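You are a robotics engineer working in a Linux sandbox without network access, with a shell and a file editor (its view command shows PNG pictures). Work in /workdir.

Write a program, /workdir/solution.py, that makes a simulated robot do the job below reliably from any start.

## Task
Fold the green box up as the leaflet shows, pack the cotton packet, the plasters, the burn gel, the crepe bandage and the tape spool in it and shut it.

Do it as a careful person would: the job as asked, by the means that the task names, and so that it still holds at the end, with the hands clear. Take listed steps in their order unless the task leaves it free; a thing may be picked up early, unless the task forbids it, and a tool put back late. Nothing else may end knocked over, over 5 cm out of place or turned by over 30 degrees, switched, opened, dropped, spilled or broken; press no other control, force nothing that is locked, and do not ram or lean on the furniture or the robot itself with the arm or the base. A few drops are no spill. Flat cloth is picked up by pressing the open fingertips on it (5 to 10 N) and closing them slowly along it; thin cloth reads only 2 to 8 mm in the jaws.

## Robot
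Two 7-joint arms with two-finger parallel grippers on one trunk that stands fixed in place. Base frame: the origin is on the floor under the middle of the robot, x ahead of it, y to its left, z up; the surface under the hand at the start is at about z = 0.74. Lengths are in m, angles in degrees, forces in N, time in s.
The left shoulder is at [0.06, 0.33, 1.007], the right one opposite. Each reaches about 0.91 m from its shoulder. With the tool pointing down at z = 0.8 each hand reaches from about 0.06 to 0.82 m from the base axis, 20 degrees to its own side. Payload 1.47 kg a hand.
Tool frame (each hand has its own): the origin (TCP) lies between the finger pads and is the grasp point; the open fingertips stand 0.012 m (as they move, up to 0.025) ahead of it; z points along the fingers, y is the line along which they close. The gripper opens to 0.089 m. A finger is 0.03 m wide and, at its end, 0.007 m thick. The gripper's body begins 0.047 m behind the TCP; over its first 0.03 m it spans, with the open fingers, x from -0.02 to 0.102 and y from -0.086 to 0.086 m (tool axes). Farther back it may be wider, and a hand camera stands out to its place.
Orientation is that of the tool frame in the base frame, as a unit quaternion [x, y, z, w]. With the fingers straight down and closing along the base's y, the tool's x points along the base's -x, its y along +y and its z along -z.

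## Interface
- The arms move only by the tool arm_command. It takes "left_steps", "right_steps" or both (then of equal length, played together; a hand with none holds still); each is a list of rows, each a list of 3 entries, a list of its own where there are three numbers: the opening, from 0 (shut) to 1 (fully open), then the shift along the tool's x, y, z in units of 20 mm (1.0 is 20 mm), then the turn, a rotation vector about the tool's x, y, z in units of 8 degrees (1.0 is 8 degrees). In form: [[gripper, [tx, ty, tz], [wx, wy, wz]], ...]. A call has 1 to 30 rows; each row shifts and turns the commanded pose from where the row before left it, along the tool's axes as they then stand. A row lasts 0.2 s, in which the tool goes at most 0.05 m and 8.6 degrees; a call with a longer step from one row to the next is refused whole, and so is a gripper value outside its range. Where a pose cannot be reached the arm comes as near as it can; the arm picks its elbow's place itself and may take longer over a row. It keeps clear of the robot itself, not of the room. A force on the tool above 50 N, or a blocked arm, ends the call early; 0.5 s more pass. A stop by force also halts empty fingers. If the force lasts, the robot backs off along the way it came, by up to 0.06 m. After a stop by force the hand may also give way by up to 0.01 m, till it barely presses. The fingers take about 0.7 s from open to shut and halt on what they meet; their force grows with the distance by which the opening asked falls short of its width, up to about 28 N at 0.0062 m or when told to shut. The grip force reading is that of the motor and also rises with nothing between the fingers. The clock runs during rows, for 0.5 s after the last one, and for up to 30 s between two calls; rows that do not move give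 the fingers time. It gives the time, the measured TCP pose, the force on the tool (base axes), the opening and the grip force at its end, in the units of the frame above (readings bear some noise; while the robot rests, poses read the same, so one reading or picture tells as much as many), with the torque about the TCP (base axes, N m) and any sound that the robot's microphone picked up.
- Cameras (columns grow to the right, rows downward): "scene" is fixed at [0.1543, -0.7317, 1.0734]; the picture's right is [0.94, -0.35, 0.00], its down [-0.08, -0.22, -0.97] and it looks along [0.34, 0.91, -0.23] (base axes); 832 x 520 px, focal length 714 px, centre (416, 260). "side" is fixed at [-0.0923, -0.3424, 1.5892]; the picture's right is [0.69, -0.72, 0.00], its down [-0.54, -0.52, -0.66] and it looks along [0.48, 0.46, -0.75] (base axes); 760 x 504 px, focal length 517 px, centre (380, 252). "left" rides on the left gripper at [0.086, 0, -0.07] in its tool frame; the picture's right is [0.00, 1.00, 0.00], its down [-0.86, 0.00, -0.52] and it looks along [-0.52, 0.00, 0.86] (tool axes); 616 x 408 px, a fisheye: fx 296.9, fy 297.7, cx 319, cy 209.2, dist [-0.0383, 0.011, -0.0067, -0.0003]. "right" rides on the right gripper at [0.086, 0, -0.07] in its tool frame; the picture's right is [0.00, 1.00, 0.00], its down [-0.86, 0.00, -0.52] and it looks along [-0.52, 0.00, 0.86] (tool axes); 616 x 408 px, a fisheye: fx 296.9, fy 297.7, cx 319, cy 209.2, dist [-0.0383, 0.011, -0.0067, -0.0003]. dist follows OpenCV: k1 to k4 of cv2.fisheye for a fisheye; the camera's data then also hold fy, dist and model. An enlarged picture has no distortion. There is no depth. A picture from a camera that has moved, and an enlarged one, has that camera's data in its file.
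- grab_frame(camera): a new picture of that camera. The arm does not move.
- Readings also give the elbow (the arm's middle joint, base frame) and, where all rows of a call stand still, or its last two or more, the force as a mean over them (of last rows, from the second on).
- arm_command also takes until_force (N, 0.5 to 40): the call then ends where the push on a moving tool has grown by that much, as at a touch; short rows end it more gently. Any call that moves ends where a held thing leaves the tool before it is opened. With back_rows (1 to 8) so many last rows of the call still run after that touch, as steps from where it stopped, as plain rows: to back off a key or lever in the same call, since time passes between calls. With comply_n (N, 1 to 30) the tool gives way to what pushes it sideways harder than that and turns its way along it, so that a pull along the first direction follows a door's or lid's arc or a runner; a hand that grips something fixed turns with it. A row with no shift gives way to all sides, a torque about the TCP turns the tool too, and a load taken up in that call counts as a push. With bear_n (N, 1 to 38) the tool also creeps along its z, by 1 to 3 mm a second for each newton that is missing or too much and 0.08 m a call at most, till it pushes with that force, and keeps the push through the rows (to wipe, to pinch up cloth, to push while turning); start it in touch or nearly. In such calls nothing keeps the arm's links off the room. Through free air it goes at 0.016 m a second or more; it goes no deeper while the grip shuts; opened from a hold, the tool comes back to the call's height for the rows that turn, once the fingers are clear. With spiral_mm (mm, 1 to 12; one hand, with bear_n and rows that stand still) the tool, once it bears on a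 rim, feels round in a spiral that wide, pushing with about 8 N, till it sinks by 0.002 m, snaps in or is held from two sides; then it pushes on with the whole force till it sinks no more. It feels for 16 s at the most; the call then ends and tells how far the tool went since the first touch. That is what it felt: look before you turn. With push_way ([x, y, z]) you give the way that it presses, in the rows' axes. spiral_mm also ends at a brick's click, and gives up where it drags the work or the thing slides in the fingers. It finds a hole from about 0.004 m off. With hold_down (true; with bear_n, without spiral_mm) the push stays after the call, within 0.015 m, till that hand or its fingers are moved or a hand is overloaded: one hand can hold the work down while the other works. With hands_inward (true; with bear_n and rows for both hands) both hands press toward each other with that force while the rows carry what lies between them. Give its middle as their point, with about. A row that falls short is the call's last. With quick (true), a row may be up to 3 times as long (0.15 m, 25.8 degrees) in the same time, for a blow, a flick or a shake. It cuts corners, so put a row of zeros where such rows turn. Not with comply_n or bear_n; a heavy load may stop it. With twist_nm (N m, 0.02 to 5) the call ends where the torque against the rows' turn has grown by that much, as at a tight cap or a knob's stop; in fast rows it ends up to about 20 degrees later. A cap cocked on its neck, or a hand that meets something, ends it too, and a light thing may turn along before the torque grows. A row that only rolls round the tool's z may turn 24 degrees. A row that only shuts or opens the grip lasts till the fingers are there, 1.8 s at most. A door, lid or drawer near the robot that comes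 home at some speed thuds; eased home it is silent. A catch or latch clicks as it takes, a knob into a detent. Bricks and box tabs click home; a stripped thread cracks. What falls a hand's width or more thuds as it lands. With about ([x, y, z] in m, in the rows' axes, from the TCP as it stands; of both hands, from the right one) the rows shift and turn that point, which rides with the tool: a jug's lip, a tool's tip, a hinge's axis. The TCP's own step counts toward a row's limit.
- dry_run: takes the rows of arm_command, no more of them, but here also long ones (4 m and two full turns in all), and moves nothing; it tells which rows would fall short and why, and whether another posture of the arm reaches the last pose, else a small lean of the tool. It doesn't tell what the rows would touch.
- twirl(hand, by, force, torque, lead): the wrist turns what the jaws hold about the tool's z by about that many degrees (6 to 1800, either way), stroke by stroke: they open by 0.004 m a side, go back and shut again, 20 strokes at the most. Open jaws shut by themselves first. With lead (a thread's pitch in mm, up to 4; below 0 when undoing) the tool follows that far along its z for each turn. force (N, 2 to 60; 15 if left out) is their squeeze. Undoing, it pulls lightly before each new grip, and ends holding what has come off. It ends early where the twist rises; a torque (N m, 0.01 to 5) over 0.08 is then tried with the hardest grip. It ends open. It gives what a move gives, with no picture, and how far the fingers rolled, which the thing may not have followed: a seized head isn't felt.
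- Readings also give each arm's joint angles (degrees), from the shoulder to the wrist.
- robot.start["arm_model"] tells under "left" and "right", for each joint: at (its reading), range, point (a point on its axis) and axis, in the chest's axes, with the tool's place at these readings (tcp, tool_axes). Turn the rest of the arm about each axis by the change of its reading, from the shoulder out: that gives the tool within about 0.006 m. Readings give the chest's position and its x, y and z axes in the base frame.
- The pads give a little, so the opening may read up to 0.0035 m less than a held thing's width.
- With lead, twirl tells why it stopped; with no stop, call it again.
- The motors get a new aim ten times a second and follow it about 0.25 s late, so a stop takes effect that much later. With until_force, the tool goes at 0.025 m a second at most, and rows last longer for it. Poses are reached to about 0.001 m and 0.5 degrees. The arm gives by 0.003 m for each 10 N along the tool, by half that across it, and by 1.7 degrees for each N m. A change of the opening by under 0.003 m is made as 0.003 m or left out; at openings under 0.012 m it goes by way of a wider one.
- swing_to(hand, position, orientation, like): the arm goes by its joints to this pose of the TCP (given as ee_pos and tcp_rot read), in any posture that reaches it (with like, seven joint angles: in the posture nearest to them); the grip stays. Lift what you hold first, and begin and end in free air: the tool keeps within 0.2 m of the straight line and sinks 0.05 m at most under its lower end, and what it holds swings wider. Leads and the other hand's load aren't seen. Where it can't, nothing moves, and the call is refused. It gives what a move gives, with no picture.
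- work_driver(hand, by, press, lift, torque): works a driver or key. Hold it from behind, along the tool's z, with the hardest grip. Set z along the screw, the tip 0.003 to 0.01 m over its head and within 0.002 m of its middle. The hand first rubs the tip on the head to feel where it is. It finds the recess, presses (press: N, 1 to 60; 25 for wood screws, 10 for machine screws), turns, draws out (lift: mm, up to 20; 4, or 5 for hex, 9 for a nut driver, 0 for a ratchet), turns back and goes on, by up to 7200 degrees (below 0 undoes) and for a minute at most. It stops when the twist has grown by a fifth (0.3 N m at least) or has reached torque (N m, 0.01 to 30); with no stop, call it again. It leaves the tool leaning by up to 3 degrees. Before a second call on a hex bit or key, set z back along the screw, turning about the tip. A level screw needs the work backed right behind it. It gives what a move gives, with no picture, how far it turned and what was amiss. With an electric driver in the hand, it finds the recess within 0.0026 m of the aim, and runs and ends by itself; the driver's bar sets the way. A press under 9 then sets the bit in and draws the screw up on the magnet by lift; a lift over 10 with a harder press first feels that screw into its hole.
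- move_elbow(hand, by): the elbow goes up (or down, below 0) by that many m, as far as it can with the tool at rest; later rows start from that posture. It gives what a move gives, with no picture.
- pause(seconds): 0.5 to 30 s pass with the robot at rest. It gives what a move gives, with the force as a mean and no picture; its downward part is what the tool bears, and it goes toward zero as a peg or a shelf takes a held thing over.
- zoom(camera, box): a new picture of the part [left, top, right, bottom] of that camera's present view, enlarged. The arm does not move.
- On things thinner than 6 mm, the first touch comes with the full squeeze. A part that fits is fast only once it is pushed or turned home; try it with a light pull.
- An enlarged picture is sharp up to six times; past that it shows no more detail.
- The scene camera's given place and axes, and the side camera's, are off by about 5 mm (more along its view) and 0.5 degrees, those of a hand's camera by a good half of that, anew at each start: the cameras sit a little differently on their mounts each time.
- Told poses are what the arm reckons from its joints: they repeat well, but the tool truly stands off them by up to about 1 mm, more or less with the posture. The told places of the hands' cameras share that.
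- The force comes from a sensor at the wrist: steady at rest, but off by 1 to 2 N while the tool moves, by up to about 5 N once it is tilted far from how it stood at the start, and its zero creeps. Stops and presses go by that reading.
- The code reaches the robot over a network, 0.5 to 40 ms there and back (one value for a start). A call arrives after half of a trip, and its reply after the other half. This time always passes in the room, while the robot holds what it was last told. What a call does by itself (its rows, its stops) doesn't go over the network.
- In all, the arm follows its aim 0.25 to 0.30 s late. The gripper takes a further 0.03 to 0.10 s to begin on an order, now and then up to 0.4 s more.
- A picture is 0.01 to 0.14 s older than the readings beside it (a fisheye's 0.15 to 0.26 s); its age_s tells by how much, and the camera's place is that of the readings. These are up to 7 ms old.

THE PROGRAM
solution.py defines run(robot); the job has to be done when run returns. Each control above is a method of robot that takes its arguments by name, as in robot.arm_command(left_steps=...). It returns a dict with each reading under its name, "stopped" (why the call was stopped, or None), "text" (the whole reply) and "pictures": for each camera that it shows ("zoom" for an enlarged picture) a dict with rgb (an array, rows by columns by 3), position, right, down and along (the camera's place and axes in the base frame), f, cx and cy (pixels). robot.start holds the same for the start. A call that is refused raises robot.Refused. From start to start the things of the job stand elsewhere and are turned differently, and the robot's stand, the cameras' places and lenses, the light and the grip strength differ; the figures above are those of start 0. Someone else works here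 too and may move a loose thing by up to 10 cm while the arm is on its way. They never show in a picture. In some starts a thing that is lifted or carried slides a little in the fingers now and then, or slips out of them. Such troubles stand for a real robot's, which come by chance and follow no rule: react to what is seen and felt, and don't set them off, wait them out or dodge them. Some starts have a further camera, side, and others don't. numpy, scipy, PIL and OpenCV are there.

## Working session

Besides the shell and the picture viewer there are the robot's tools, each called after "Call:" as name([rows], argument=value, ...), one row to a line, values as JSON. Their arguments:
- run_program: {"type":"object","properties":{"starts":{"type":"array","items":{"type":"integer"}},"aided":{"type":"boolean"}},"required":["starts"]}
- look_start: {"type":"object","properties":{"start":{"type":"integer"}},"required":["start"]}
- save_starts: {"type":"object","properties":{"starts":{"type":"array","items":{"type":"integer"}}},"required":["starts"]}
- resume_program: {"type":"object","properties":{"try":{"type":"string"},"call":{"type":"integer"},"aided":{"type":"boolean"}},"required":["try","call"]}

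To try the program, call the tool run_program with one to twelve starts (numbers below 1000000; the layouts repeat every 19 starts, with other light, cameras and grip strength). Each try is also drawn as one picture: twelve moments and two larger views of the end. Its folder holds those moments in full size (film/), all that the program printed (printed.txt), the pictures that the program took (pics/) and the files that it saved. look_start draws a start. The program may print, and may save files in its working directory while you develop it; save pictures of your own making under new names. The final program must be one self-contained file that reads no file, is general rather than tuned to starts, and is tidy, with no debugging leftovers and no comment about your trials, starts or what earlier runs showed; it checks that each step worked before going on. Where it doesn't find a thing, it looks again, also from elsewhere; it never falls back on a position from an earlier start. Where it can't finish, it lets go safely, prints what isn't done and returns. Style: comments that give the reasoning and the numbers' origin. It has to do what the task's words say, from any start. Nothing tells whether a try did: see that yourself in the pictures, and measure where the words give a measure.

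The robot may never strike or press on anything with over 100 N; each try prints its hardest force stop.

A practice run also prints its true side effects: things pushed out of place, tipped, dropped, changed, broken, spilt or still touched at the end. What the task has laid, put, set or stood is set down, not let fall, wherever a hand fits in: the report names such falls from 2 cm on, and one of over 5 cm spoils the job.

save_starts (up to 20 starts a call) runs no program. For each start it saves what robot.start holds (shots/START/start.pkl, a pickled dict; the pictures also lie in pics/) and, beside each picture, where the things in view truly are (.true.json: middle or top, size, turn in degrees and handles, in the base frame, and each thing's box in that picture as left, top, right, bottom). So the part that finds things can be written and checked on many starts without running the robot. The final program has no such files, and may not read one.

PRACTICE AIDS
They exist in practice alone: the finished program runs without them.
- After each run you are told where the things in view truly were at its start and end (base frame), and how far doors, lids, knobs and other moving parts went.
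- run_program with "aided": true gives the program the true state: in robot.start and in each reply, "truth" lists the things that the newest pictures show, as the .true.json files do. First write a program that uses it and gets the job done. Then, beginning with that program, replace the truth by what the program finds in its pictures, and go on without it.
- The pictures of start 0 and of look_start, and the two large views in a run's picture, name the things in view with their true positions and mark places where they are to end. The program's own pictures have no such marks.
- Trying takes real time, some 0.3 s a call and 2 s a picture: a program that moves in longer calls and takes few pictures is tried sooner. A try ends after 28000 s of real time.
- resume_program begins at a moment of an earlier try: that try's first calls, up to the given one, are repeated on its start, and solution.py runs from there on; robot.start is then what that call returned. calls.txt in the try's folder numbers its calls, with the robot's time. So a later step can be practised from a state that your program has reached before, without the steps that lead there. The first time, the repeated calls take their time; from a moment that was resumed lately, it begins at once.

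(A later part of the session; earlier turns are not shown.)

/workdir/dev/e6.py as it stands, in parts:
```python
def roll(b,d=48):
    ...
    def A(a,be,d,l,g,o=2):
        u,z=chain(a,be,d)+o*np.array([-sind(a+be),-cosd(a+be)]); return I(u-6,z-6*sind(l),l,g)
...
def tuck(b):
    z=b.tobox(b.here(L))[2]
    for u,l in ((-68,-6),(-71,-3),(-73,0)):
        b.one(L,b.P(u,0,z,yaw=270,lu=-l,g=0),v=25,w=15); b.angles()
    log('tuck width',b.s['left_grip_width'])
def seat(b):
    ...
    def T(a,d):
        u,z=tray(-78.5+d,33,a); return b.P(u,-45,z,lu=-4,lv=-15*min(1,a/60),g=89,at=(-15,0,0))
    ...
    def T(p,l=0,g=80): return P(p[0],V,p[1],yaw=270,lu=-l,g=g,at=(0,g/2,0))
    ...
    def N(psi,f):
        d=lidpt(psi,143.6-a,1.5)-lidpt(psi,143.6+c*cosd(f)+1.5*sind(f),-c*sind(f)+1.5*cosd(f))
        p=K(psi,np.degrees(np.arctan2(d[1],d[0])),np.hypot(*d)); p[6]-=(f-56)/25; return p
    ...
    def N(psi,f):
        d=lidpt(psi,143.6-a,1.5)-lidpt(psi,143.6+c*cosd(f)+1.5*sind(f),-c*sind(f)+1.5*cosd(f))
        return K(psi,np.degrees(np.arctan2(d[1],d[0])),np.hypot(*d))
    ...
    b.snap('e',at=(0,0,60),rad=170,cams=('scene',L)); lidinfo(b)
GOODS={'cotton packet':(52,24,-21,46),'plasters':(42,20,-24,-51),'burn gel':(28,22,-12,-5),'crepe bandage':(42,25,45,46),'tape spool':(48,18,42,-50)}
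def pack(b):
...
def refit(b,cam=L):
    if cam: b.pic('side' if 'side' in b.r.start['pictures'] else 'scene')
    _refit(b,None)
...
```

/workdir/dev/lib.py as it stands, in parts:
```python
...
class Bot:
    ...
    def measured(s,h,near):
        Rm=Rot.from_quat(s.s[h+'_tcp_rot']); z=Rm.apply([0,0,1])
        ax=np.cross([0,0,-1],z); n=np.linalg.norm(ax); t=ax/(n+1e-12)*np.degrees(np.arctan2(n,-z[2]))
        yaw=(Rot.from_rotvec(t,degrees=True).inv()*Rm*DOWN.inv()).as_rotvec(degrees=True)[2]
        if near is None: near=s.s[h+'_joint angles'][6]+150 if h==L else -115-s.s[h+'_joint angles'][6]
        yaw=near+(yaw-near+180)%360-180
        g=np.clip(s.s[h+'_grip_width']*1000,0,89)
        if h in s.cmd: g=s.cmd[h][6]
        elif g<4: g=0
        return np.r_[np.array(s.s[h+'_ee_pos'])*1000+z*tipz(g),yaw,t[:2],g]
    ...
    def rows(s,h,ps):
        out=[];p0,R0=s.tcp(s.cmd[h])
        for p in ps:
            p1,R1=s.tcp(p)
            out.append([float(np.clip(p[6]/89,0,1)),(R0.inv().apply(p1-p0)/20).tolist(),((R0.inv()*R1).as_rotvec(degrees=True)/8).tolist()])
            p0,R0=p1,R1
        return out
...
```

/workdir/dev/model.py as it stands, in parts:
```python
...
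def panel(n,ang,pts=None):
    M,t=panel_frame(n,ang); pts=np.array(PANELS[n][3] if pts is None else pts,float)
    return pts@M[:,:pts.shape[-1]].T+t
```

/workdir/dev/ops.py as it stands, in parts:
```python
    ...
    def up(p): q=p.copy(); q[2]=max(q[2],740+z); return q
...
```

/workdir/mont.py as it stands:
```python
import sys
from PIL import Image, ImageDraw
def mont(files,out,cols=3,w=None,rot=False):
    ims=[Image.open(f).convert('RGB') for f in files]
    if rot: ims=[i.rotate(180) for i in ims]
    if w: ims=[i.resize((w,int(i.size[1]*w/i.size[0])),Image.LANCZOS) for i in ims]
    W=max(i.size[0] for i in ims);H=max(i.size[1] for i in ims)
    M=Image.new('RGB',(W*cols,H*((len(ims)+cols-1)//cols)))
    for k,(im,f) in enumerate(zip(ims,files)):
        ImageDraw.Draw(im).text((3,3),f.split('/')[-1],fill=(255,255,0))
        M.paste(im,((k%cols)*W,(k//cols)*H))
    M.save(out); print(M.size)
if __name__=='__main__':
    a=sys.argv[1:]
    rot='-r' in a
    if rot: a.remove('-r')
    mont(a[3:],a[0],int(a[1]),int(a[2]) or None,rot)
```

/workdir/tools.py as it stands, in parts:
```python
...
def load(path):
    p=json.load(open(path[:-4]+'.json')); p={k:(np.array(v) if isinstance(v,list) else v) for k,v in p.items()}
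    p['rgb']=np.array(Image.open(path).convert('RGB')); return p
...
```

View /tmp/a.png

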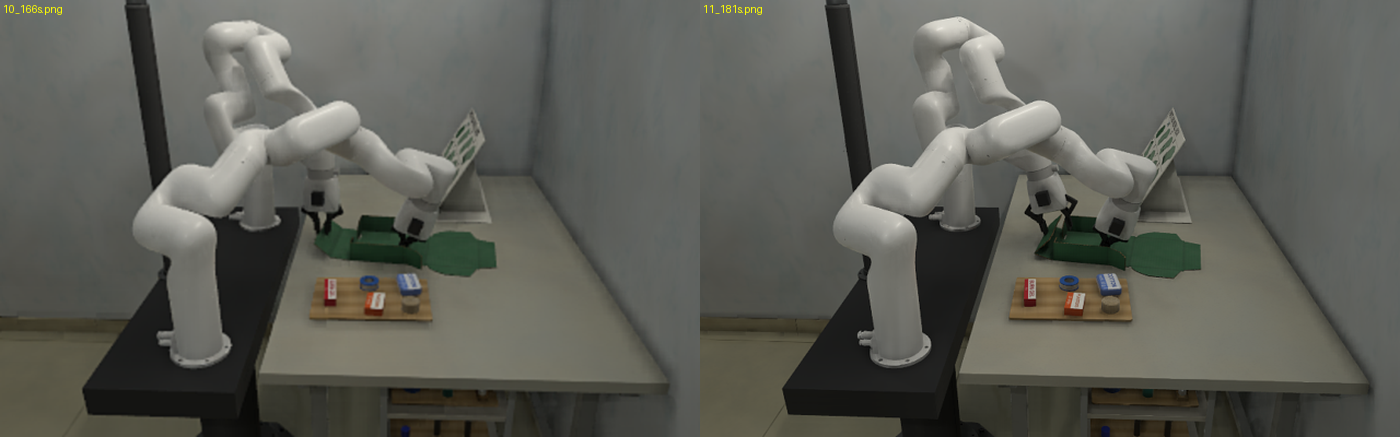

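```bash
cd /workdir && python3 - <<'EOF'
import pickle,numpy as np,json
for n in range(19):
    s=pickle.load(open(f'shots/{n}/start.pkl','rb'))
    print(n,*[f"{np.round(np.array(s[h+'_ee_pos'])*1000).astype(int).tolist()}{np.round(s[h+'_joint angles']).astype(int).tolist()}".replace(' ','') for h in ('left','right')],'side' in s['pictures'])
print(json.dumps(s['arm_model']['right'])[:1200])
print({k:(v if k!='rgb' else v.shape) for k,v in s['pictures']['left'].items()})
EOF
cat jn.py; cat tools.py
```

```text
0 [410,214,1082][53,-24,-27,119,-11,83,-151] [564,-249,979][-61,35,87,104,-36,77,-145] True
1 [408,218,1069][37,-23,-16,122,-6,80,-156] [421,-190,1031][81,-29,-49,123,-22,78,-139] True
2 [441,140,1016][40,-10,-13,120,-2,70,-152] [453,-256,986][92,-44,-64,126,-39,80,-136] True
3 [408,219,1036][38,-23,-16,127,-7,75,-156] [466,-217,973][79,-18,-58,125,-17,66,-150] True
4 [438,149,994][40,-11,-13,124,-3,67,-152] [424,-186,1026][81,-28,-49,124,-22,77,-139] True
5 [438,149,1054][40,-12,-13,115,-3,77,-152] [421,-192,1078][82,-29,-47,116,-21,85,-139] True
6 [445,126,1035][41,-8,-12,115,-2,74,-150] [429,-175,1027][82,-26,-50,122,-20,76,-140] True
7 [557,216,976][123,-38,-92,104,-39,78,-140] [414,-207,1079][80,-32,-45,118,-22,86,-139] True
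8 [424,186,1010][39,-17,-15,127,-5,70,-154] [590,-244,986][-53,41,84,96,-41,82,-144] True
9 [419,196,1061][38,-19,-15,120,-5,79,-155] [428,-239,1001][90,-45,-58,128,-37,82,-133] True
10 [440,142,1064][47,-12,-18,113,-4,78,-150] [422,-191,1009][81,-29,-50,127,-23,74,-138] True
11 [377,104,1072][44,-18,-7,118,-2,80,-142] [404,-225,1081][78,-36,-44,119,-24,88,-139] True
12 [445,126,993][40,-7,-12,121,-2,67,-151] [404,-225,1056][77,-37,-45,124,-25,85,-139] True
13 [436,156,1021][40,-13,-14,121,-3,71,-152] [597,-216,988][-30,21,50,95,-17,72,-157] True
14 [450,106,1036][28,-6,2,112,0,74,-150] [421,-193,1030][81,-30,-49,124,-22,78,-139] True
15 [440,142,1006][40,-10,-13,121,-2,69,-152] [356,-164,973][59,-29,-26,140,-13,67,-139] True
16 [438,149,1059][40,-12,-13,114,-3,78,-152] [430,-170,1040][82,-25,-49,120,-19,78,-140] True
17 [404,226,1048][37,-24,-16,126,-7,77,-157] [439,-148,1060][86,-21,-52,114,-16,80,-140] True
18 [446,125,1005][40,-8,-12,119,-2,69,-151] [386,-255,1062][74,-43,-42,126,-27,88,-139] True
{"at": [73.46, -42.87, -41.87, 126.29, -27.06, 88.48, -139.17], "range": [[-175.0, 175.0], [-116.0, 118.0], [-175.0, 175.0], [-3.0, 181.0], [-175.0, 175.0], [-95.0, 178.0], [-175.0, 175.0]], "point": [[0.06, -0.33, 0.0], [0.06, -0.33, 0.0], [0.0033, -0.5211, 0.2147], [0.045, -0.5036, 0.2413], [0.3282, -0.3048, 0.3016], [0.3282, -0.3048, 0.3016], [0.3857, -0.2551, 0.2047]], "axis": [[0.0, 0.0, 1.0], [-0.9586, 0.2846, 0.0], [-0.1936, -0.6522, 0.7329], [-0.5746, 0.6809, 0.4541], [0.7555, 0.6546, -0.0255], [-0.6548, 0.7558, -0.0008], [0.0014, 0.0001, -1.0]], "slides": [false, false, false, false, false, false, false], "tcp": [0.3859, -0.2551, 0.0549], "tool_axes": [[-1.0, -0.0014, -0.0014], [-0.0014, 1.0, 0.0001], [0.0014, 0.0001, -1.0]]}
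{'position': array([0.3596, 0.1251, 1.0754]), 'right': array([-3.e-04,  1.e+00,  8.e-04]), 'down': array([ 0.856, -0.   ,  0.517]), 'along': array([ 5.17e-01,  8.00e-04, -8.56e-01]), 'f': 296.9, 'cx': 319.0, 'cy': 209.2, 'fy': 297.7, 'dist': array([-0.0383,  0.011 , -0.0067, -0.0003]), 'model': 'fisheye', 'age_s': 0.246, 'rgb': (408, 616, 3)}
import sys,json,glob,numpy as np
d=glob.glob(f'/workdir/runs/{sys.argv[1]}*')[0]; t0,t1=map(float,sys.argv[2:4]); last=[None,None]
for l in map(json.loads,open(d+'/cmds.txt')):
    if t0<=l[0]<=t1:
        for i in (0,1):
            q=np.array(l[3+i])
            if last[i] is None or np.abs(q-last[i]).max()>float(sys.argv[4]):
                last[i]=q; print(l[0],'LR'[i],*np.round(l[1+i][:6]).astype(int),'|',*q.round().astype(int))
import numpy as np, cv2, json
from PIL import Image
def load(path):
    p=json.load(open(path[:-4]+'.json')); p={k:(np.array(v) if isinstance(v,list) else v) for k,v in p.items()}
    p['rgb']=np.array(Image.open(path).convert('RGB')); return p
def project(pic,P):
    d=np.asarray(P,float)-pic['position']
    x,y,z=d@pic['right'],d@pic['down'],d@pic['along']
    if pic.get('model')=='fisheye':
        r=np.hypot(x,y)+1e-12; th=np.arctan2(r,z); k=pic['dist']
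        s=th*(1+k[0]*th**2+k[1]*th**4+k[2]*th**6+k[3]*th**8)/r
    else: s=1/z
    return np.stack([pic['cx']+pic['f']*x*s,pic['cy']+pic.get('fy',pic['f'])*y*s],-1)
def ortho(pic,o,a,b,ar,br,res):
    A,B=np.meshgrid(np.arange(ar[0],ar[1],res),np.arange(br[1],br[0],-res))
    P=np.asarray(o)+A[...,None]*np.asarray(a)+B[...,None]*np.asarray(b)
    q=project(pic,P).astype(np.float32)-0.5
    return cv2.remap(pic['rgb'],q[...,0],q[...,1],cv2.INTER_CUBIC)
def grid(im,ar,br,res,step=0.01):
    im=im.copy(); ov=im.copy()
    for a in np.arange(np.ceil(ar[0]/step),ar[1]/step):
        x=int(round((a*step-ar[0])/res)); cv2.line(ov,(x,0),(x,im.shape[0]),(255,255,0) if a%5==0 else (255,255,255),1)
    for b in np.arange(np.ceil(br[0]/step),br[1]/step):
        y=int(round((br[1]-b*step)/res)); cv2.line(ov,(0,y),(im.shape[1],y),(255,255,0) if b%5==0 else (255,255,255),1)
    im=cv2.addWeighted(im,0.8,ov,0.2,0)
    for a in np.arange(np.ceil(ar[0]/step),ar[1]/step):
        if a%5==0: cv2.putText(im,'%d'%round(a*step*1000),(int((a*step-ar[0])/res),12),0,0.45,(255,255,0))
    for b in np.arange(np.ceil(br[0]/step),br[1]/step):
        if b%5==0: cv2.putText(im,'%d'%round(b*step*1000),(0,int((br[1]-b*step)/res)),0,0.45,(255,255,0))
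    return im
```

```bash
cd /workdir && python3 mont.py /tmp/a.png 3 520 shots/1/pics/000_left.png shots/7/pics/000_left.png shots/11/pics/000_left.png shots/1/pics/000_right.png shots/8/pics/000_right.png shots/15/pics/000_right.png; ls runs/067_start1/pics | wc -l; ls runs/067_start1/pics | head -8; python3 jn.py 067_start1 0 500 45 | awk '{printf "%s;  ", $0} NR%2==0 {print ""}'
```

```text
(1560, 688)
48
000_left.json
000_left.png
000_right.json
000_right.png
000_scene.json
000_scene.png
000_side.json
000_side.png
5.6 L 426 175 755 167 0 0 | 18 10 4 144 -2 27 11;  5.6 R 421 -190 1019 0 0 0 | 81 -29 -49 123 -22 78 -139;  
13.6 R 388 147 760 -14 20 -5 | 85 31 -30 118 59 24 -158;  28.7 L 412 242 761 166 -29 7 | -2 7 0 143 41 46 -49;  
45.8 L 411 234 760 256 -20 5 | -1 5 7 147 35 37 52;  78.3 L 508 374 870 166 0 0 | -5 2 0 128 0 51 -20;  
78.3 R 380 111 772 -14 0 0 | 68 28 -15 110 10 43 -119;  86.7 L 468 202 760 263 -19 7 | 3 15 6 133 29 41 68;  
103.3 L 399 335 830 68 -8 7 | -1 -8 -5 145 8 52 -123;  106.8 L 372 331 750 -7 -3 7 | 84 -28 -92 152 -39 43 -160;  
106.8 R 482 146 760 -97 2 20 | 55 62 -26 55 37 83 -54;  124.9 L 426 311 830 196 -4 -2 | 33 -12 -32 149 -4 39 20;  
124.9 R 437 33 830 -97 4 5 | 77 24 -38 112 25 53 -59;  127.9 L 453 307 770 263 -4 0 | 27 7 -25 144 15 30 73;  
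132.4 L 287 195 757 263 0 -3 | 35 -14 -5 173 -7 19 120;  197.7 L 525 357 870 172 0 0 | 14 5 -18 124 2 52 -13;  
197.7 R 427 82 772 -8 0 0 | 67 30 -20 108 15 44 -134;  205.6 L 351 338 750 178 -4 -7 | 18 -12 -24 171 -1 14 -8;  
221.1 L 482 235 760 268 -21 1 | 28 15 -23 135 45 40 56;  260.0 L 485 291 757 178 -3 0 | 34 16 -28 137 21 30 -14;  
292.4 L 483 236 760 268 -21 1 | 25 14 -20 135 44 39 57;  307.3 R 480 144 766 -2 30 -1 | 21 37 26 110 24 17 -161;  
323.2 R 460 153 760 58 20 -6 | 8 45 43 107 -43 24 -164;  344.8 L 470 342 940 268 0 0 | 24 -11 -24 129 -5 62 91;  
344.8 R 334 100 851 -2 1 26 | 7 39 52 96 -8 73 -119;  358.8 R 515 -50 830 -78 0 0 | 6 24 28 110 -14 50 -61;  
379.4 R 363 100 761 2 0 0 | 17 33 40 114 -29 44 -107;  386.5 R 328 -105 830 -82 0 0 | 2 -16 39 151 15 42 -69;  
393.5 R 374 146 763 2 0 0 | 21 41 42 102 -35 50 -104;  401.5 R 521 -146 762 -90 0 0 | -3 24 25 122 -16 38 -57;  
407.7 R 429 199 766 2 0 0 | 28 53 39 78 -35 61 -108;  414.6 R 417 -49 830 -90 0 0 | 6 8 33 130 -6 43 -47;  
421.4 R 429 103 759 2 0 0 | 16 40 40 102 -33 49 -112;  429.4 L 592 163 854 272 -1 25 | 23 47 -15 63 16 96 100;  
429.4 R 304 66 820 2 42 -11 | 152 -34 -96 160 26 -28 -166;  436.6 L 408 157 918 272 0 10 | 38 -6 -13 128 3 67 115;  
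444.0 L 347 155 814 272 1 -28 | 17 -24 19 171 -43 13 168;  
```

View /tmp/a.png

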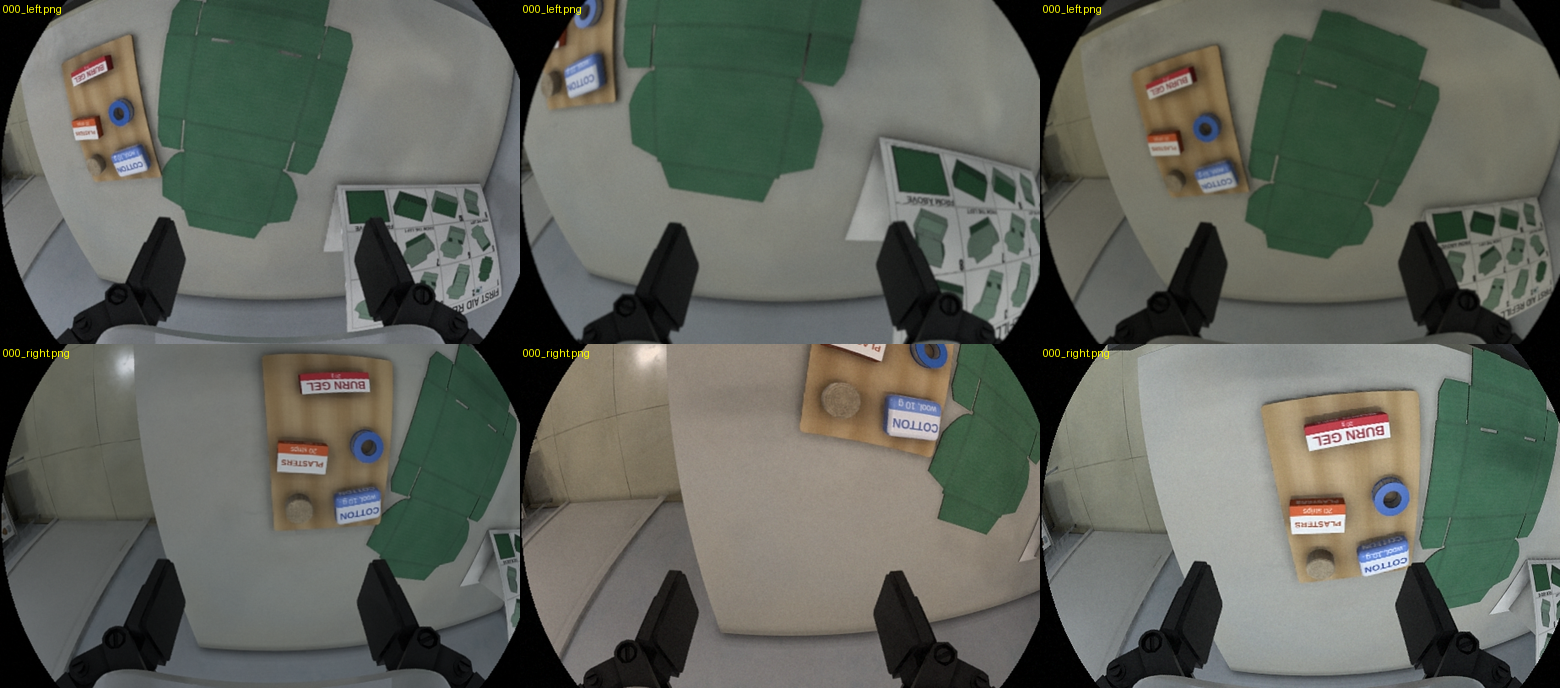

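```bash
mkdir -p /workdir/src && cd /workdir/src && cat > p1_geometry.py <<'EOF'
"""Fold a card mailer box, pack five first-aid goods into it and shut it.

Lengths are in mm, angles in degrees, forces in N.

Box frame: the origin is on the table under the middle of the box's floor, u points to the lid, v to the left,
z up. A hand pose is [x, y, z, yaw, tilt about x, tilt about y, opening] in the base frame. Its point is the
middle between the fingertips, because the tips do the folding and move against the TCP as the jaws open.
"""
import re

import cv2
import numpy as np
from scipy.spatial.transform import Rotation

# A hand is named by the sign of its side, so that one routine serves both sides and -hand is the other hand.
LEFT, RIGHT = 1, -1
HANDS = (LEFT, RIGHT)
SIDE = {LEFT: "left", RIGHT: "right"}
OPEN = 89.0  # the jaws' full opening
TABLE = 740.0  # the table's height as told; it is checked by touch


class Mishap(Exception):
    """A step went wrong in a way that another try may mend."""


class GiveUp(Exception):
    """The job cannot be finished."""


def sind(angle):
    return np.sin(np.radians(angle))


def cosd(angle):
    return np.cos(np.radians(angle))


def heading(angle):
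    return np.array([cosd(angle), sind(angle)])


def rotation(vector):
    return Rotation.from_rotvec(vector, degrees=True).as_matrix()


def about_z(angle):
    return rotation([0, 0, angle])


# ---------------------------------------------------------------------------------------------------------------
# The hand's shape


def tool_axes(yaw, tilt_x=0, tilt_y=0):
    """The tool's axes as columns. At yaw 0 the fingers point down and the camera is on the robot's side."""
    return rotation([tilt_x, tilt_y, 0]) @ about_z(yaw) @ np.diag([-1.0, 1.0, -1.0])


def tip_lead(opening):
    """How far the tips stand ahead of the TCP: they ride on 55 mm links, 12 mm ahead when open, 25 at most."""
    return np.sqrt(55 ** 2 - (opening / 2 - 9) ** 2) - 29.75


def hand_blocks(opening):
    """Boxes (low corner, high corner) that enclose the hand, in tool axes from the middle of the tips."""
    pad, body, links = opening / 2, -tip_lead(opening) - 47, 60 + 26 * opening / OPEN
    return np.array([
        [[-15, pad, -39], [15, pad + 13, 0]],  # the fingers
        [[-15, -pad - 13, -39], [15, -pad, 0]],
        [[-15, pad, -60], [15, pad + 35, -30]],  # their knuckles
        [[-15, -pad - 35, -60], [15, -pad, -30]],
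        [[-17, -links, -105], [17, links, -55]],  # the links
        [[-38, -52, body - 110], [38, 52, body]],  # the body
        [[30, -22, body - 60], [102, 22, body - 5]],  # the camera
        [[-60, -25, body - 85], [0, 25, body - 30]],  # its clamp
        [[-42, -42, body - 230], [42, 42, body - 110]],  # the wrist
    ])


CAMERA_BLOCK = 6
BLOCK_SKIN = np.array([p for p in np.ndindex(7, 7, 7) if 0 in p or 6 in p]) / 6


def hand_gap(first, second):
    """The least distance between two hands at these poses."""
    gap = np.inf
    for one, other in ((first, second), (second, first)):
        blocks = hand_blocks(one[6])
        skin = (blocks[:, :1] + BLOCK_SKIN * (blocks[:, 1:] - blocks[:, :1])).reshape(-1, 3)
        skin = (skin @ tool_axes(*one[3:6]).T + one[:3] - other[:3]) @ tool_axes(*other[3:6])
        blocks = hand_blocks(other[6])
        outside = np.maximum(blocks[:, :1] - skin, skin - blocks[:, 1:])
        gap = min(gap, (np.linalg.norm(np.maximum(outside, 0), axis=2) + np.minimum(outside.max(2), 0)).min())
    return gap


# ---------------------------------------------------------------------------------------------------------------
# The box's shape. The creases and cut edges of the flat blank were measured in rectified pictures of it.

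CARD = 3.0  # the card's thickness
HALF_DEPTH, HALF_WIDTH = 77.0, 96.3  # the floor, from its middle to its creases
WALL = 52.4  # front and back wall, crease to crease
WALL_TOP, INNER_WALL = 7.3, 51.2
SIDE_WALL, EAR_HINGE = 53.7, 73.3
LID, WING_HINGE, WING, FLAP = 143.6, 91.7, 45.8, 46.2
LID_HINGE = HALF_DEPTH + WALL
FLAP_HINGE = LID_HINGE + LID


def blank():
    """name: (parent, a point of the crease, the direction away from the parent, outline), parents first."""
    def band(u0, half0, u1, half1):
        return [(u0, half0), (u1, half1), (u1, -half1), (u0, -half0)]

    top = -HALF_DEPTH - WALL
    inner = top - WALL_TOP
    panels = {
        "floor": (None, None, None, band(-HALF_DEPTH, HALF_WIDTH, HALF_DEPTH, HALF_WIDTH)),
        "front wall": ("floor", (-HALF_DEPTH, 0), (-1, 0), band(-HALF_DEPTH, 96.5, top, 96.5)),
        "wall top": ("front wall", (top, 0), (-1, 0), band(top, 94, inner, 94)),
        "inner wall": ("wall top", (inner, 0), (-1, 0), band(inner, 94, inner - INNER_WALL, 94)),
        "back wall": ("floor", (HALF_DEPTH, 0), (1, 0), band(HALF_DEPTH, 96.5, LID_HINGE, 96.5)),
        "lid": ("back wall", (LID_HINGE, 0), (1, 0), band(LID_HINGE, WING_HINGE, FLAP_HINGE, WING_HINGE)),
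        "flap": ("lid", (FLAP_HINGE, 0), (1, 0), band(FLAP_HINGE, 87, FLAP_HINGE + FLAP, 76)),
    }
    rim = HALF_WIDTH + SIDE_WALL
    side = np.array([(-EAR_HINGE, HALF_WIDTH), (-EAR_HINGE, rim), (EAR_HINGE, rim), (EAR_HINGE, HALF_WIDTH)])
    ear = np.array([(EAR_HINGE, 100), (133.5, 100), (133.5, 137.5), (113, 148), (EAR_HINGE, 148)])
    wing = np.array([(136, WING_HINGE), (139.5, 103), (147, 112.5), (166, 127), (188, WING_HINGE + WING),
                     (250, WING_HINGE + WING), (267, WING_HINGE)])
    for s, name in SIDE.items():
        panels[f"{name} side"] = ("floor", (0, s * HALF_WIDTH), (0, s), side * (1, s))
        panels[f"{name} front ear"] = (f"{name} side", (-EAR_HINGE, 0), (-1, 0), ear * (-1, s))
        panels[f"{name} back ear"] = (f"{name} side", (EAR_HINGE, 0), (1, 0), ear * (1, s))
        panels[f"{name} wing"] = ("lid", (0, s * WING_HINGE), (0, s), wing * (1, s))
    return panels


def densify(outline, step=5.0):
    """Points all along a closed outline, since a fisheye bends its straight edges."""
    corners = np.asarray(outline, float)
    return np.vstack([np.linspace(a, b, int(np.linalg.norm(b - a) / step) + 1, endpoint=False)
                      for a, b in zip(corners, np.roll(corners, -1, axis=0))])


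PANELS = blank()
OUTLINES = {name: densify(panel[3]) for name, panel in PANELS.items()}


def panel_frames(state):
    """name: (axes, origin) that take a point of the flat blank to the base frame.

    The state holds x, y, yaw and table, each crease's angle, and "tipped": 1 while the back wall lies on the
    table and carries the tray in the air, else 0.
    """
    def folded(frame, crease, outward, angle):
        axes, origin = frame
        turn, point = rotation(np.array([outward[1], -outward[0], 0.0]) * angle), np.array([*crease, 0.0])
        return axes @ turn, origin + axes @ (point - turn @ point)

    lying = about_z(state["yaw"]), np.array([state["x"], state["y"], state["table"] + CARD / 2])
    frames = {"floor": folded(lying, (HALF_DEPTH, 0), (-1, 0), state["tipped"] * state["back wall"])}
    for name, (parent, crease, outward, _) in PANELS.items():
        if parent:
            frames[name] = folded(frames[parent], crease, outward, state[name])
    return frames


def faces(state, eye):
    """name: the outline of that face of each panel which is turned to the eye. Cut edges are not green."""
    return {name: OUTLINES[name] @ axes[:, :2].T + origin + axes[:, 2] * np.sign((eye - origin) @ axes[:, 2]) * CARD / 2
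            for name, (axes, origin) in panel_frames(state).items()}


EOF
cat > p2_vision.py <<'EOF'
# ---------------------------------------------------------------------------------------------------------------
# Seeing the box: its model is fitted to the outline of the green in the hand cameras' pictures.

# How far a hand camera may sit off its told place (along its axes) and be turned (about them), as told.
MOUNT_SPREAD = (3.0, 3.0, 4.0, 0.4, 0.4, 0.4)
MOUNTS = {(hand, k): spread for hand in HANDS for k, spread in enumerate(MOUNT_SPREAD)}


def sample(image, pixels):
    """The image at a grid of pixel positions; zero outside it."""
    return cv2.remap(image, np.clip(pixels, -9, 9999).astype(np.float32), None, cv2.INTER_LINEAR)


class View:
    """A hand camera's picture, with what is green in it and what the hands hide."""

    def __init__(self, hand, picture, hand_poses):
        self.hand = hand
        self.eye = np.asarray(picture["position"]) * 1000
        self.axes = np.array([picture["right"], picture["down"], picture["along"]])
        self.centre = np.array([picture["cx"], picture["cy"]]) - 0.5
        self.focal = np.array([picture["f"], picture["fy"]])
        self.distortion = picture["dist"]
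        self.clear = ~self.hidden(picture["rgb"].shape[:2], hand_poses)

        # Most pale pixels show the grey table, which gives the colour cast and the exposure: it becomes 1, 1, 1.
        rgb = cv2.GaussianBlur(picture["rgb"].astype(np.float32), (0, 0), 0.8)
        pale = rgb[(rgb.min(2) > 0.7 * rgb.max(2)) & (rgb.min(2) > 50)]
        self.rgb = rgb / (np.median(pale, axis=0) if len(pale) else np.float32(128))

        # The card has about 0.4 of its green in red and 0.65 in blue, in light and shade alike.
        red, green, blue = self.rgb.transpose(2, 0, 1)
        self.excess = np.maximum(np.minimum(green - red, 2 * (green - blue)), 0)
        self.green = self.excess / (green + 0.06)
        card, other = self.green > 0.2, (self.green < 0.1) & (green > 0.25)
        self.vote = (card.astype(np.float32) - other) * self.clear

    def bent(self, angle):
        """The fisheye's radius, in focal lengths, for a ray that far off its axis (radians)."""
        return angle * np.polyval([*self.distortion[::-1], 1], np.minimum(angle, 1.4) ** 2)

    def hidden(self, shape, hand_poses, step=4, margin=5):
        """The pixels whose rays meet a hand, with a margin for the camera's unknown mounting error."""
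        flat = (np.mgrid[step / 2:shape[0]:step, step / 2:shape[1]:step][::-1].transpose(1, 2, 0) - self.centre) / self.focal
        radius = np.linalg.norm(flat, axis=2, keepdims=True) + 1e-9
        angles = np.linspace(0, 1.6, 80)
        angle = np.interp(radius, self.bent(angles), angles)
        rays = np.dstack([flat / radius * np.sin(angle), np.cos(angle)]) @ self.axes
        hit = np.zeros(rays.shape[:2], bool)
        for hand, pose in hand_poses.items():
            axes, blocks = tool_axes(*pose[3:6]), hand_blocks(pose[6])
            eye, along = (self.eye - pose[:3]) @ axes, rays @ axes + 1e-9
            for low, high in blocks[:CAMERA_BLOCK] if hand == self.hand else blocks:
                a, b = (low - margin - eye) / along, (high + margin - eye) / along
                hit |= np.maximum(a, b).min(2) > np.maximum(np.minimum(a, b).max(2), 0)
        return cv2.resize(hit.astype(np.float32), shape[::-1]) > 0

    def project(self, points, state):
        mount = np.array([state[self.hand, k] for k in range(6)])
        local = ((points - self.eye) @ self.axes.T - mount[:3]) @ rotation(mount[3:])
        radius = np.linalg.norm(local[..., :2], axis=-1, keepdims=True) + 1e-9
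        return self.centre + self.focal * local[..., :2] / radius * self.bent(np.arctan2(radius, local[..., 2:]))

    def outlines(self, state):
        """The panels' outlines in the picture, one after another in one array."""
        return self.project(np.vstack(list(faces(state, self.eye).values())), state)

    def cover(self, outlines):
        """The pixels that the box covers; the seams between its faces are closed."""
        mask = np.zeros(self.clear.shape, np.uint8)
        for outline in np.split(outlines, PANEL_ENDS[:-1]):
            cv2.fillPoly(mask, [np.round(outline * 8).astype(np.int32)], 1, shift=3)
        return cv2.morphologyEx(mask, cv2.MORPH_CLOSE, np.ones((5, 5), np.uint8)).astype(np.float32)


PANEL_ENDS = np.cumsum([len(outline) for outline in OUTLINES.values()])
NEXT_POINT = np.concatenate([np.roll(part, -1) for part in np.split(np.arange(PANEL_ENDS[-1]), PANEL_ENDS[:-1])])


def edge_middles(outlines):
    return (outlines + outlines[NEXT_POINT]) / 2


def match_edges(view, state, reach):
    """Look up to reach pixels across the model's silhouette for the place where the green ends.

    Returns the pieces of outline that are in plain view, their normals, the places found, and which were found.
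    """
    outlines = view.outlines(state)
    cover, middles, along = view.cover(outlines), edge_middles(outlines), outlines[NEXT_POINT] - outlines
    normals = along[:, ::-1] * (1, -1) / (np.linalg.norm(along, axis=1, keepdims=True) + 1e-9)

    def across(image, offsets):
        return sample(image, middles[:, None] + normals[:, None] * np.asarray(offsets, float)[:, None])

    behind, ahead = across(cover, [-2, 2]).T
    normals *= np.sign(behind - ahead)[:, None]
    in_view = (np.abs(behind - ahead) > 0.7) & (across(view.clear.astype(np.float32), [-5, 0, 5]).min(1) > 0.99)
    in_view &= across(view.rgb[..., 1].copy(), [4])[:, 0] > 0.12  # black is outside the lens's circle

    offsets = np.arange(-reach, reach + 0.1, 0.25)
    fall = across(view.excess, offsets - 1) - across(view.excess, offsets + 1)
    fall *= (across(view.green, offsets - 2) > 0.2) & (across(view.green, offsets + 3) < 0.15)
    fall *= across(view.clear.astype(np.float32), offsets + 2) * np.exp(-(offsets / reach) ** 2 / 2)
    near_peak = np.abs(offsets - offsets[fall.argmax(1), None]) < 2
    weight = np.maximum(fall - 0.7 * fall.max(1, keepdims=True), 0) * near_peak
    places = middles + normals * (weight @ offsets / (weight.sum(1) + 1e-9))[:, None]
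    return np.flatnonzero(in_view), normals[in_view], places[in_view], fall.max(1)[in_view] > 0.01


def fit(views, state, spreads, reaches=(16, 12, 8, 6, 5, 5)):
    """Adjust the entries named in spreads (each with its expected error) till the outlines agree.

    Gauss-Newton with Cauchy weights, so that a panel that stands otherwise than thought does not drag the rest.
    Returns the new state and the share of the visible silhouette that lies within two pixels of a green edge.
    """
    keys, scale = list(spreads), np.array(list(spreads.values()))
    start, change = np.array([state[key] for key in keys], float), np.zeros(len(spreads))

    def changed(by):
        return {**state, **dict(zip(keys, start + by * scale))}

    def misses(by):
        return np.concatenate([((edge_middles(view.outlines(changed(by)))[pieces] - places) * normals).sum(1)
                               for view, (pieces, normals, places, _) in zip(views, matches)])

    for reach in reaches:
        matches = [match_edges(view, changed(change), reach) for view in views]
        found = np.concatenate([match[3] for match in matches])
        if found.sum() < 30:
            return state, 0.0
        miss = misses(change)
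        slopes = np.array([(misses(change + 0.001 * unit) - miss) / 0.001 for unit in np.eye(len(keys))])
        step = np.zeros(len(keys))
        for _ in range(5):
            weighted = slopes * found / (1 + ((miss + step @ slopes) / (reach / 6)) ** 2)
            step = -np.linalg.solve(weighted @ slopes.T + np.eye(len(keys)), weighted @ miss + change)
        change = change + step
    return changed(change), float(np.mean(found & (np.abs(misses(change)) < 2)))


def table_grid(xs, ys, z):
    """Points of a level plane, x along the columns and y along the rows."""
    x, y = np.meshgrid(xs, ys)
    return np.dstack([x, y, np.full(x.shape, z)])


def search_place(views, state, turns, cell=4.0):
    """The place and yaw, anywhere in reach, at which the model's silhouette covers most green and least else.

    Picture and silhouette are both laid out on the table's plane, where moving the box only shifts the pattern.
    That is exact for the flat blank and near enough for a standing one, which gains by a second round.
    """
    span = np.arange(-360, 361, cell)
    xs, ys = np.arange(150, 701, cell), np.arange(-300, 501, cell)
    around = table_grid(state["x"] + span, state["y"] + span, state["table"])
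    field = table_grid(np.arange(xs[0] + span[0], xs[-1] + span[-1] + 1, cell),
                       np.arange(ys[0] + span[0], ys[-1] + span[-1] + 1, cell), state["table"])
    scores = np.zeros((len(turns), len(ys), len(xs)))
    for view in views:
        pattern = sample(view.cover(view.outlines(state)), view.project(around, state))
        votes = sample(view.vote, view.project(field, state))
        for score, turn in zip(scores, turns):
            turned = cv2.warpAffine(pattern, cv2.getRotationMatrix2D((len(span) // 2,) * 2, -turn, 1), pattern.shape)
            score += cv2.matchTemplate(votes, turned, cv2.TM_CCORR)
    turn, row, column = np.unravel_index(scores.argmax(), scores.shape)
    return {**state, "x": xs[column], "y": ys[row], "yaw": state["yaw"] + turns[turn]}


def search_angles(views, state, candidates):
    """Of several guesses at some creases' angles, the one whose silhouette matches best; ties go to the first."""
    guesses = [{**state, **candidate} for candidate in candidates]
    scores = np.array([sum((view.cover(view.outlines(guess)) * view.vote).sum() for view in views) for guess in guesses])
    scores[0] += 150  # pixels: a thin line along an edge is no evidence
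    return guesses[scores.argmax()]


EOF
python3 - <<'EOF'
import re
s=open('/workdir/src/p2_vision.py').read()
s=s.replace('''    around = table_grid(state["x"] + span, state["y"] + span, state["table"])
''','')
s=s.replace('''        pattern = sample(view.cover(view.outlines(state)), view.project(around, state))
''','''        pattern = np.zeros((len(span), len(span)), np.float32)
        for face in faces(state, view.eye).values():
            rays = face - view.eye
            shadow = view.eye[:2] + rays[:, :2] * (state["table"] - view.eye[2]) / np.minimum(rays[:, 2:], -1)
            cv2.fillPoly(pattern, [np.round((shadow - (state["x"], state["y"]) - span[0]) / cell).astype(np.int32)], 1)
''')
open('/workdir/src/p2_vision.py','w').write(s)
EOF
mkdir -p /workdir/t && cat > /workdir/t/base.py <<'EOF'
import glob,json,pickle,time,sys,os
for f in sorted(glob.glob('/workdir/src/p*.py')): exec(compile(open(f).read(),f,'exec'))
np.set_printoptions(precision=1,suppress=True,linewidth=200)
def rpose(s,h):
    n=SIDE[h]; A=Rotation.from_quat(s[n+'_tcp_rot']).as_matrix(); g=s[n+'_grip_width']*1000
    return np.r_[np.array(s[n+'_ee_pos'])*1000+A[:,2]*tip_lead(g),0,0,0,g]
def state0(): return {'x':400,'y':100,'yaw':0,'table':TABLE,'tipped':0,**dict.fromkeys(PANELS,0.),**dict.fromkeys(MOUNTS,0.)}
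def startviews(n):
    s=pickle.load(open(f'/workdir/shots/{n}/start.pkl','rb')); T={}
    for f in glob.glob(f'/workdir/shots/{n}/pics/*.true.json'):
        d=json.load(open(f))
        for t in (d if isinstance(d,list) else d.get('things',d)):
            if 'centre' in t: T[t['name']]={**T.get(t['name'],{}),**t}
    hp={h:rpose(s,h) for h in HANDS}
    return [View(h,s['pictures'][SIDE[h]],hp) for h in HANDS],T,s
def draw(v,st,k=2):
    im=np.clip(v.rgb*170,0,255).astype(np.uint8); im[~v.clear]=im[~v.clear]//2+np.array([50,0,50],np.uint8)
    im=cv2.resize(im,None,fx=k,fy=k,interpolation=cv2.INTER_CUBIC); o=v.outlines(st)
    for p in np.split(o,PANEL_ENDS[:-1]): cv2.polylines(im,[np.round(((p+.5)*k-.5)*8).astype(np.int32)],True,(255,255,0),1,cv2.LINE_AA,3)
    pc,n,pl,f=match_edges(v,st,5); m=edge_middles(o)[pc]
    for a,b,ok in zip(m,pl,f): cv2.circle(im,tuple(np.round((b+.5)*k-.5).astype(int).tolist()),2,(0,0,255) if ok and np.linalg.norm(a-b)<2 else (255,0,0),-1)
    return im[...,::-1]
EOF
cat > /workdir/t/flat.py <<'EOF'
exec(open('/workdir/t/base.py').read())
res=[[] for _ in range(PANEL_ENDS[-1])]
for n in range(19):
    t0=time.time(); vs,T,s=startviews(n); t1=time.time()
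    st=search_place(vs,state0(),np.arange(-180,180,5.)); t2=time.time()
    st,q=fit(vs,st,{'x':10,'y':10,'yaw':3,**MOUNTS}); b=T['green box']
    print(n,np.array([st['x']-b['centre'][0]*1000,st['y']-b['centre'][1]*1000,st['yaw']-b['yaw']-90]),b['centre'][2],round(q,2),np.array([st[k] for k in MOUNTS]),np.array([t1-t0,t2-t1,time.time()-t2]))
    if n==11: cv2.imwrite('/tmp/a.png',draw(vs[0],st,3)[:1000,400:1600])
print(s['text'][:300])
EOF
cd /workdir && python3 t/flat.py
```

```text
0 [-1.8  0.3  0.1] 0.741 1.0 [ 0.5 -1.5 -2.7  0.  -0.1 -0.2 -0.6  2.4 -1.4 -0.1 -0.4  0.1] [0.2 0.5 0.2]
1 [-1.5  0.7  0.1] 0.741 0.99 [ 1.3 -0.3 -4.8  0.2 -0.2 -0.  -0.8  1.8 -0.1 -0.  -0.3 -0. ] [0.1 0.5 0.2]
2 [-2.7 -1.5 -0.2] 0.741 1.0 [ 0.3 -0.2  0.8  0.1  0.3 -0.  -0.6  0.3 -1.9  0.  -0.1  0.1] [0.1 0.5 0.4]
3 [-0.4 -0.2  0.4] 0.741 1.0 [ 1.8 -1.6 -3.9 -0.  -0.1  0.  -1.7  2.   0.8 -0.2  0.   0.2] [0.1 0.5 0.3]
4 [ 0.6  0.6 -0. ] 0.741 1.0 [ 1.  -0.   1.4  0.  -0.1  0.2 -1.4  0.1 -1.6  0.1  0.3 -0.2] [0.1 0.5 0.3]
5 [-5.3 -0.1  0.3] 0.741 0.94 [ 0.3  0.3 -2.2 -0.4 -0.1  0.  -0.4  1.  -3.  -0.1 -0.  -0.1] [0.2 0.5 0.2]
6 [-2.4  0.3 -0.4] 0.741 1.0 [ 0.5  0.5 -3.2 -0.2  0.1  0.2 -0.5 -0.6  1.4  0.1 -0.  -0.1] [0.2 0.5 0.2]
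7 [-2.3  2.   0.3] 0.741 1.0 [ 1.4 -1.8  1.8 -0.3  0.4  0.3 -1.4  1.4 -1.3 -0.1 -0.1  0.1] [0.1 0.5 0.3]
8 [-0.4  0.8  0.4] 0.741 1.0 [-1.1  0.9 -3.4 -0.2  0.1  0.1  1.6 -0.7  2.2  0.  -0.2 -0.1] [0.1 0.5 0.2]
9 [ 1.2  0.9 -0.2] 0.741 0.99 [ 1.1  1.6 -3.5 -0.1 -0.2 -0.1 -1.3  0.2 -4.1 -0.3  0.2 -0. ] [0.1 0.5 0.3]
10 [-2.7  2.2 -0.1] 0.741 1.0 [-0.1  1.5 -3.1  0.2 -0.2  0.1  0.4  0.4 -2.9  0.1  0.  -0.2] [0.1 0.5 0.2]
11 [ 0.5  2.9 -0.5] 0.741 0.99 [-0.5 -0.8 -1.5 -0.3  0.1  0.2  0.2  1.5 -0.8 -0.2  0.4  0.2] [0.2 0.5 0.3]
12 [1.7 2.4 0.2] 0.741 1.0 [ 1.4 -1.6  1.   0.2 -0.3  0.  -1.4  1.6 -0.7  0.2  0.1  0. ] [0.2 0.5 0.2]
13 [-3.2  1.3 -0.1] 0.741 1.0 [ 1.2 -0.6 -2.8 -0.1  0.  -0.1 -0.9  3.4 -6.9 -0.3 -0.3  0.1] [0.1 0.5 0.2]
14 [-1.7  1.1  0.3] 0.741 0.9 [ 2.7 -1.2 -1.3 -0.1 -0.  -0.  -2.7  2.2 -1.9 -0.3 -0.1  0.1] [0.1 0.5 0.2]
15 [-0.1  0.5  0.3] 0.741 0.99 [ 0.3  1.3 -7.4 -0.  -0.2  0.  -0.1 -0.2  2.7 -0.4 -0.1 -0.1] [0.2 0.6 0.2]
16 [-1.7  0.7 -0.1] 0.741 0.95 [ 1.4  2.4 -1.2 -0.   0.1 -0.2 -1.1 -0.3 -4.9  0.3 -0.4 -0.1] [0.2 0.6 0.4]
17 [ 2.6  0.9 -0.1] 0.741 1.0 [ 2.6 -0.6 -1.   0.1  0.1  0.1 -2.8  1.7 -1.8  0.2 -0.2 -0.1] [0.1 0.5 0.2]
18 [ 0.9 -0.1  0.1] 0.741 1.0 [-0.3 -0.8 -0.4 -0.1 -0.1 -0.1  0.3  0.6  0.4 -0.2  0.   0.1] [0.2 0.5 0.2]
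clock: 0.0
left_ee_pos: [0.4455, 0.1249, 1.0051]
left_tcp_rot: [-0.001, 1.0, 0.0, 0.0]
left_force: [0.0, 0.0, 0.0]
left_wrist_torque: [0.0, 0.0, 0.0]
left_grip_width: 0.0889
left_grasp_force: 0.0
left_joint angles: [40.5, -7.7, -11.8, 118.9, -1.7, 68.7, -150.6]
left_elbow: [0.076, 0.3311, 1.304]
rig
```

View /tmp/a.png

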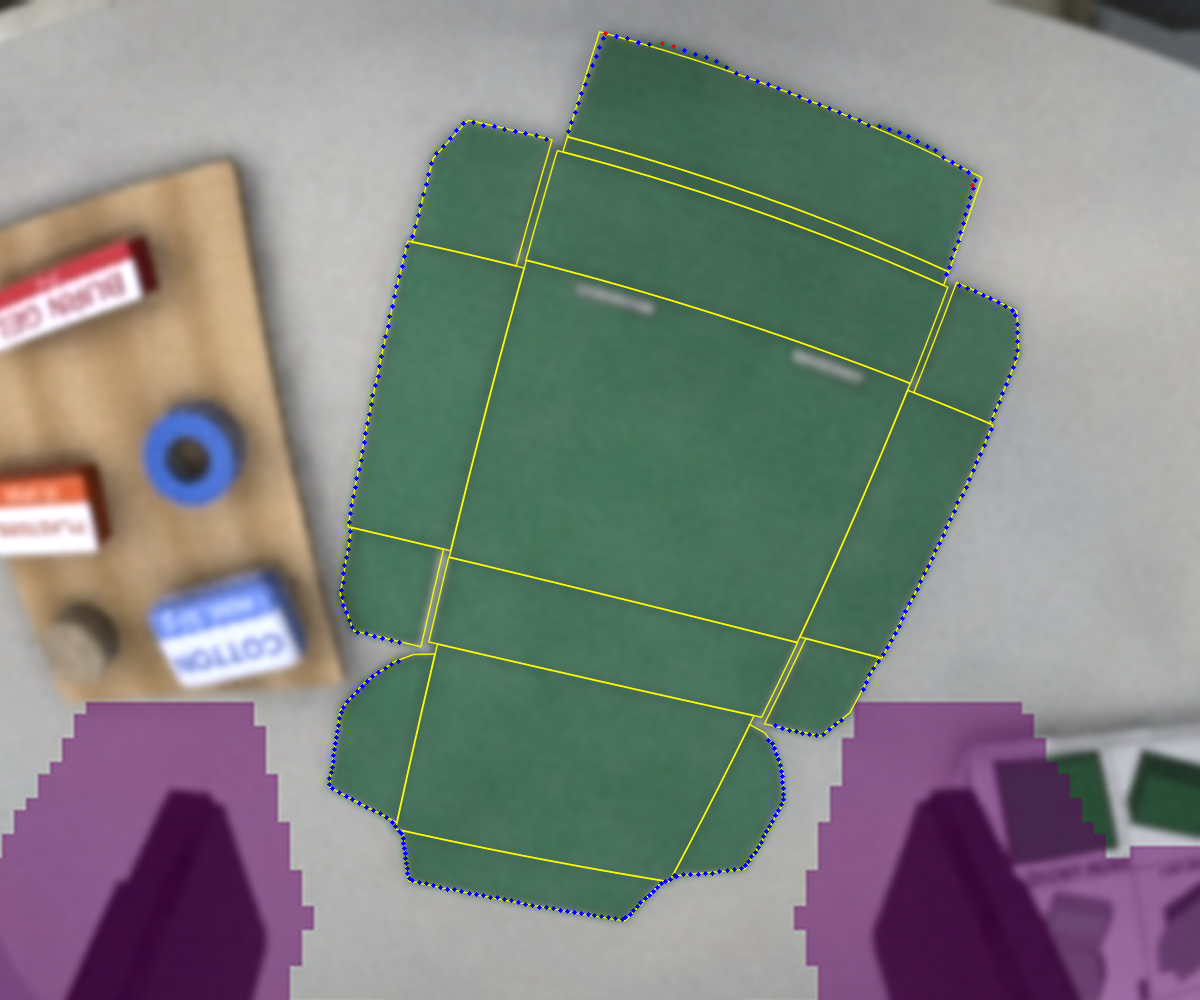

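```bash
cd /workdir && cat > t/goods0.py <<'EOF'
exec(open('/workdir/t/base.py').read())
rows=[]
names=('cotton packet','plasters','burn gel','crepe bandage','tape spool')
for n in (2,3,15,9):
    vs,T,s=startviews(n); st=search_place(vs,state0(),np.arange(-40,40,5.)); st,q=fit(vs,st,{'x':10,'y':10,'yaw':3,**MOUNTS}); v=vs[1]; row=[]
    for k in names:
        t=T[k]; c=np.array(t['centre'])*1000; g=table_grid(np.arange(-60,60,.4),np.arange(45,-45,-.4),0)@about_z(t['yaw']).T+[c[0],c[1],t['foot_top_z'][1]*1000]
        row.append(sample(v.rgb,v.project(g,st)))
    rows.append(np.hstack(row))
cv2.imwrite('/tmp/a.png',np.clip(np.vstack(rows)[...,::-1]*170,0,255))
np.set_printoptions(precision=2)
for n in range(19):
    vs,T,s=startviews(n); st=state0(); v=vs[1]; out=[]
    for k,a,b in (('cotton packet',30,-15),('cotton packet',0,23),('plasters',28,-13),('burn gel',35,-10),('crepe bandage',0,0),('tape spool',18,0),('crepe bandage',-35,-25)):
        t=T[k]; c=np.array(t['centre'])*1000; g=table_grid(a+np.arange(-2,3),b+np.arange(-1,2),0)@about_z(t['yaw']).T+[c[0],c[1],t['foot_top_z'][1]*1000]
        out.append((sample(v.rgb,v.project(g,st)).mean((0,1))*100).round().astype(int).tolist())
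    if n%2: print(n,str(out).replace(' ',''))
EOF
python3 t/goods0.py
```

```text
1 [[75,96,150],[113,100,81],[140,71,49],[118,41,48],[104,96,81],[60,82,134],[102,86,65]]
3 [[80,98,155],[103,89,74],[133,63,40],[0,0,0],[103,94,83],[45,68,129],[99,84,68]]
5 [[106,122,167],[109,95,78],[149,91,74],[132,57,66],[106,97,85],[69,90,147],[105,90,70]]
7 [[90,107,159],[98,87,77],[142,68,46],[115,35,45],[101,92,81],[50,72,128],[98,83,67]]
9 [[94,113,172],[124,118,120],[149,71,49],[113,38,45],[107,98,88],[57,79,142],[107,92,76]]
11 [[80,98,150],[98,86,73],[139,67,46],[126,47,55],[102,92,81],[62,81,134],[96,82,65]]
13 [[79,98,154],[81,70,57],[0,0,0],[0,0,0],[96,88,77],[0,0,0],[104,89,70]]
15 [[69,92,148],[103,100,100],[138,71,51],[123,52,61],[103,96,86],[60,81,134],[97,82,64]]
17 [[104,120,175],[150,153,170],[139,67,44],[0,0,0],[109,100,87],[57,78,135],[105,88,70]][ WARN:0@2.438] global loadsave.cpp:1063 imwrite_ Unsupported depth image for selected encoder is fallbacked to CV_8U.
```

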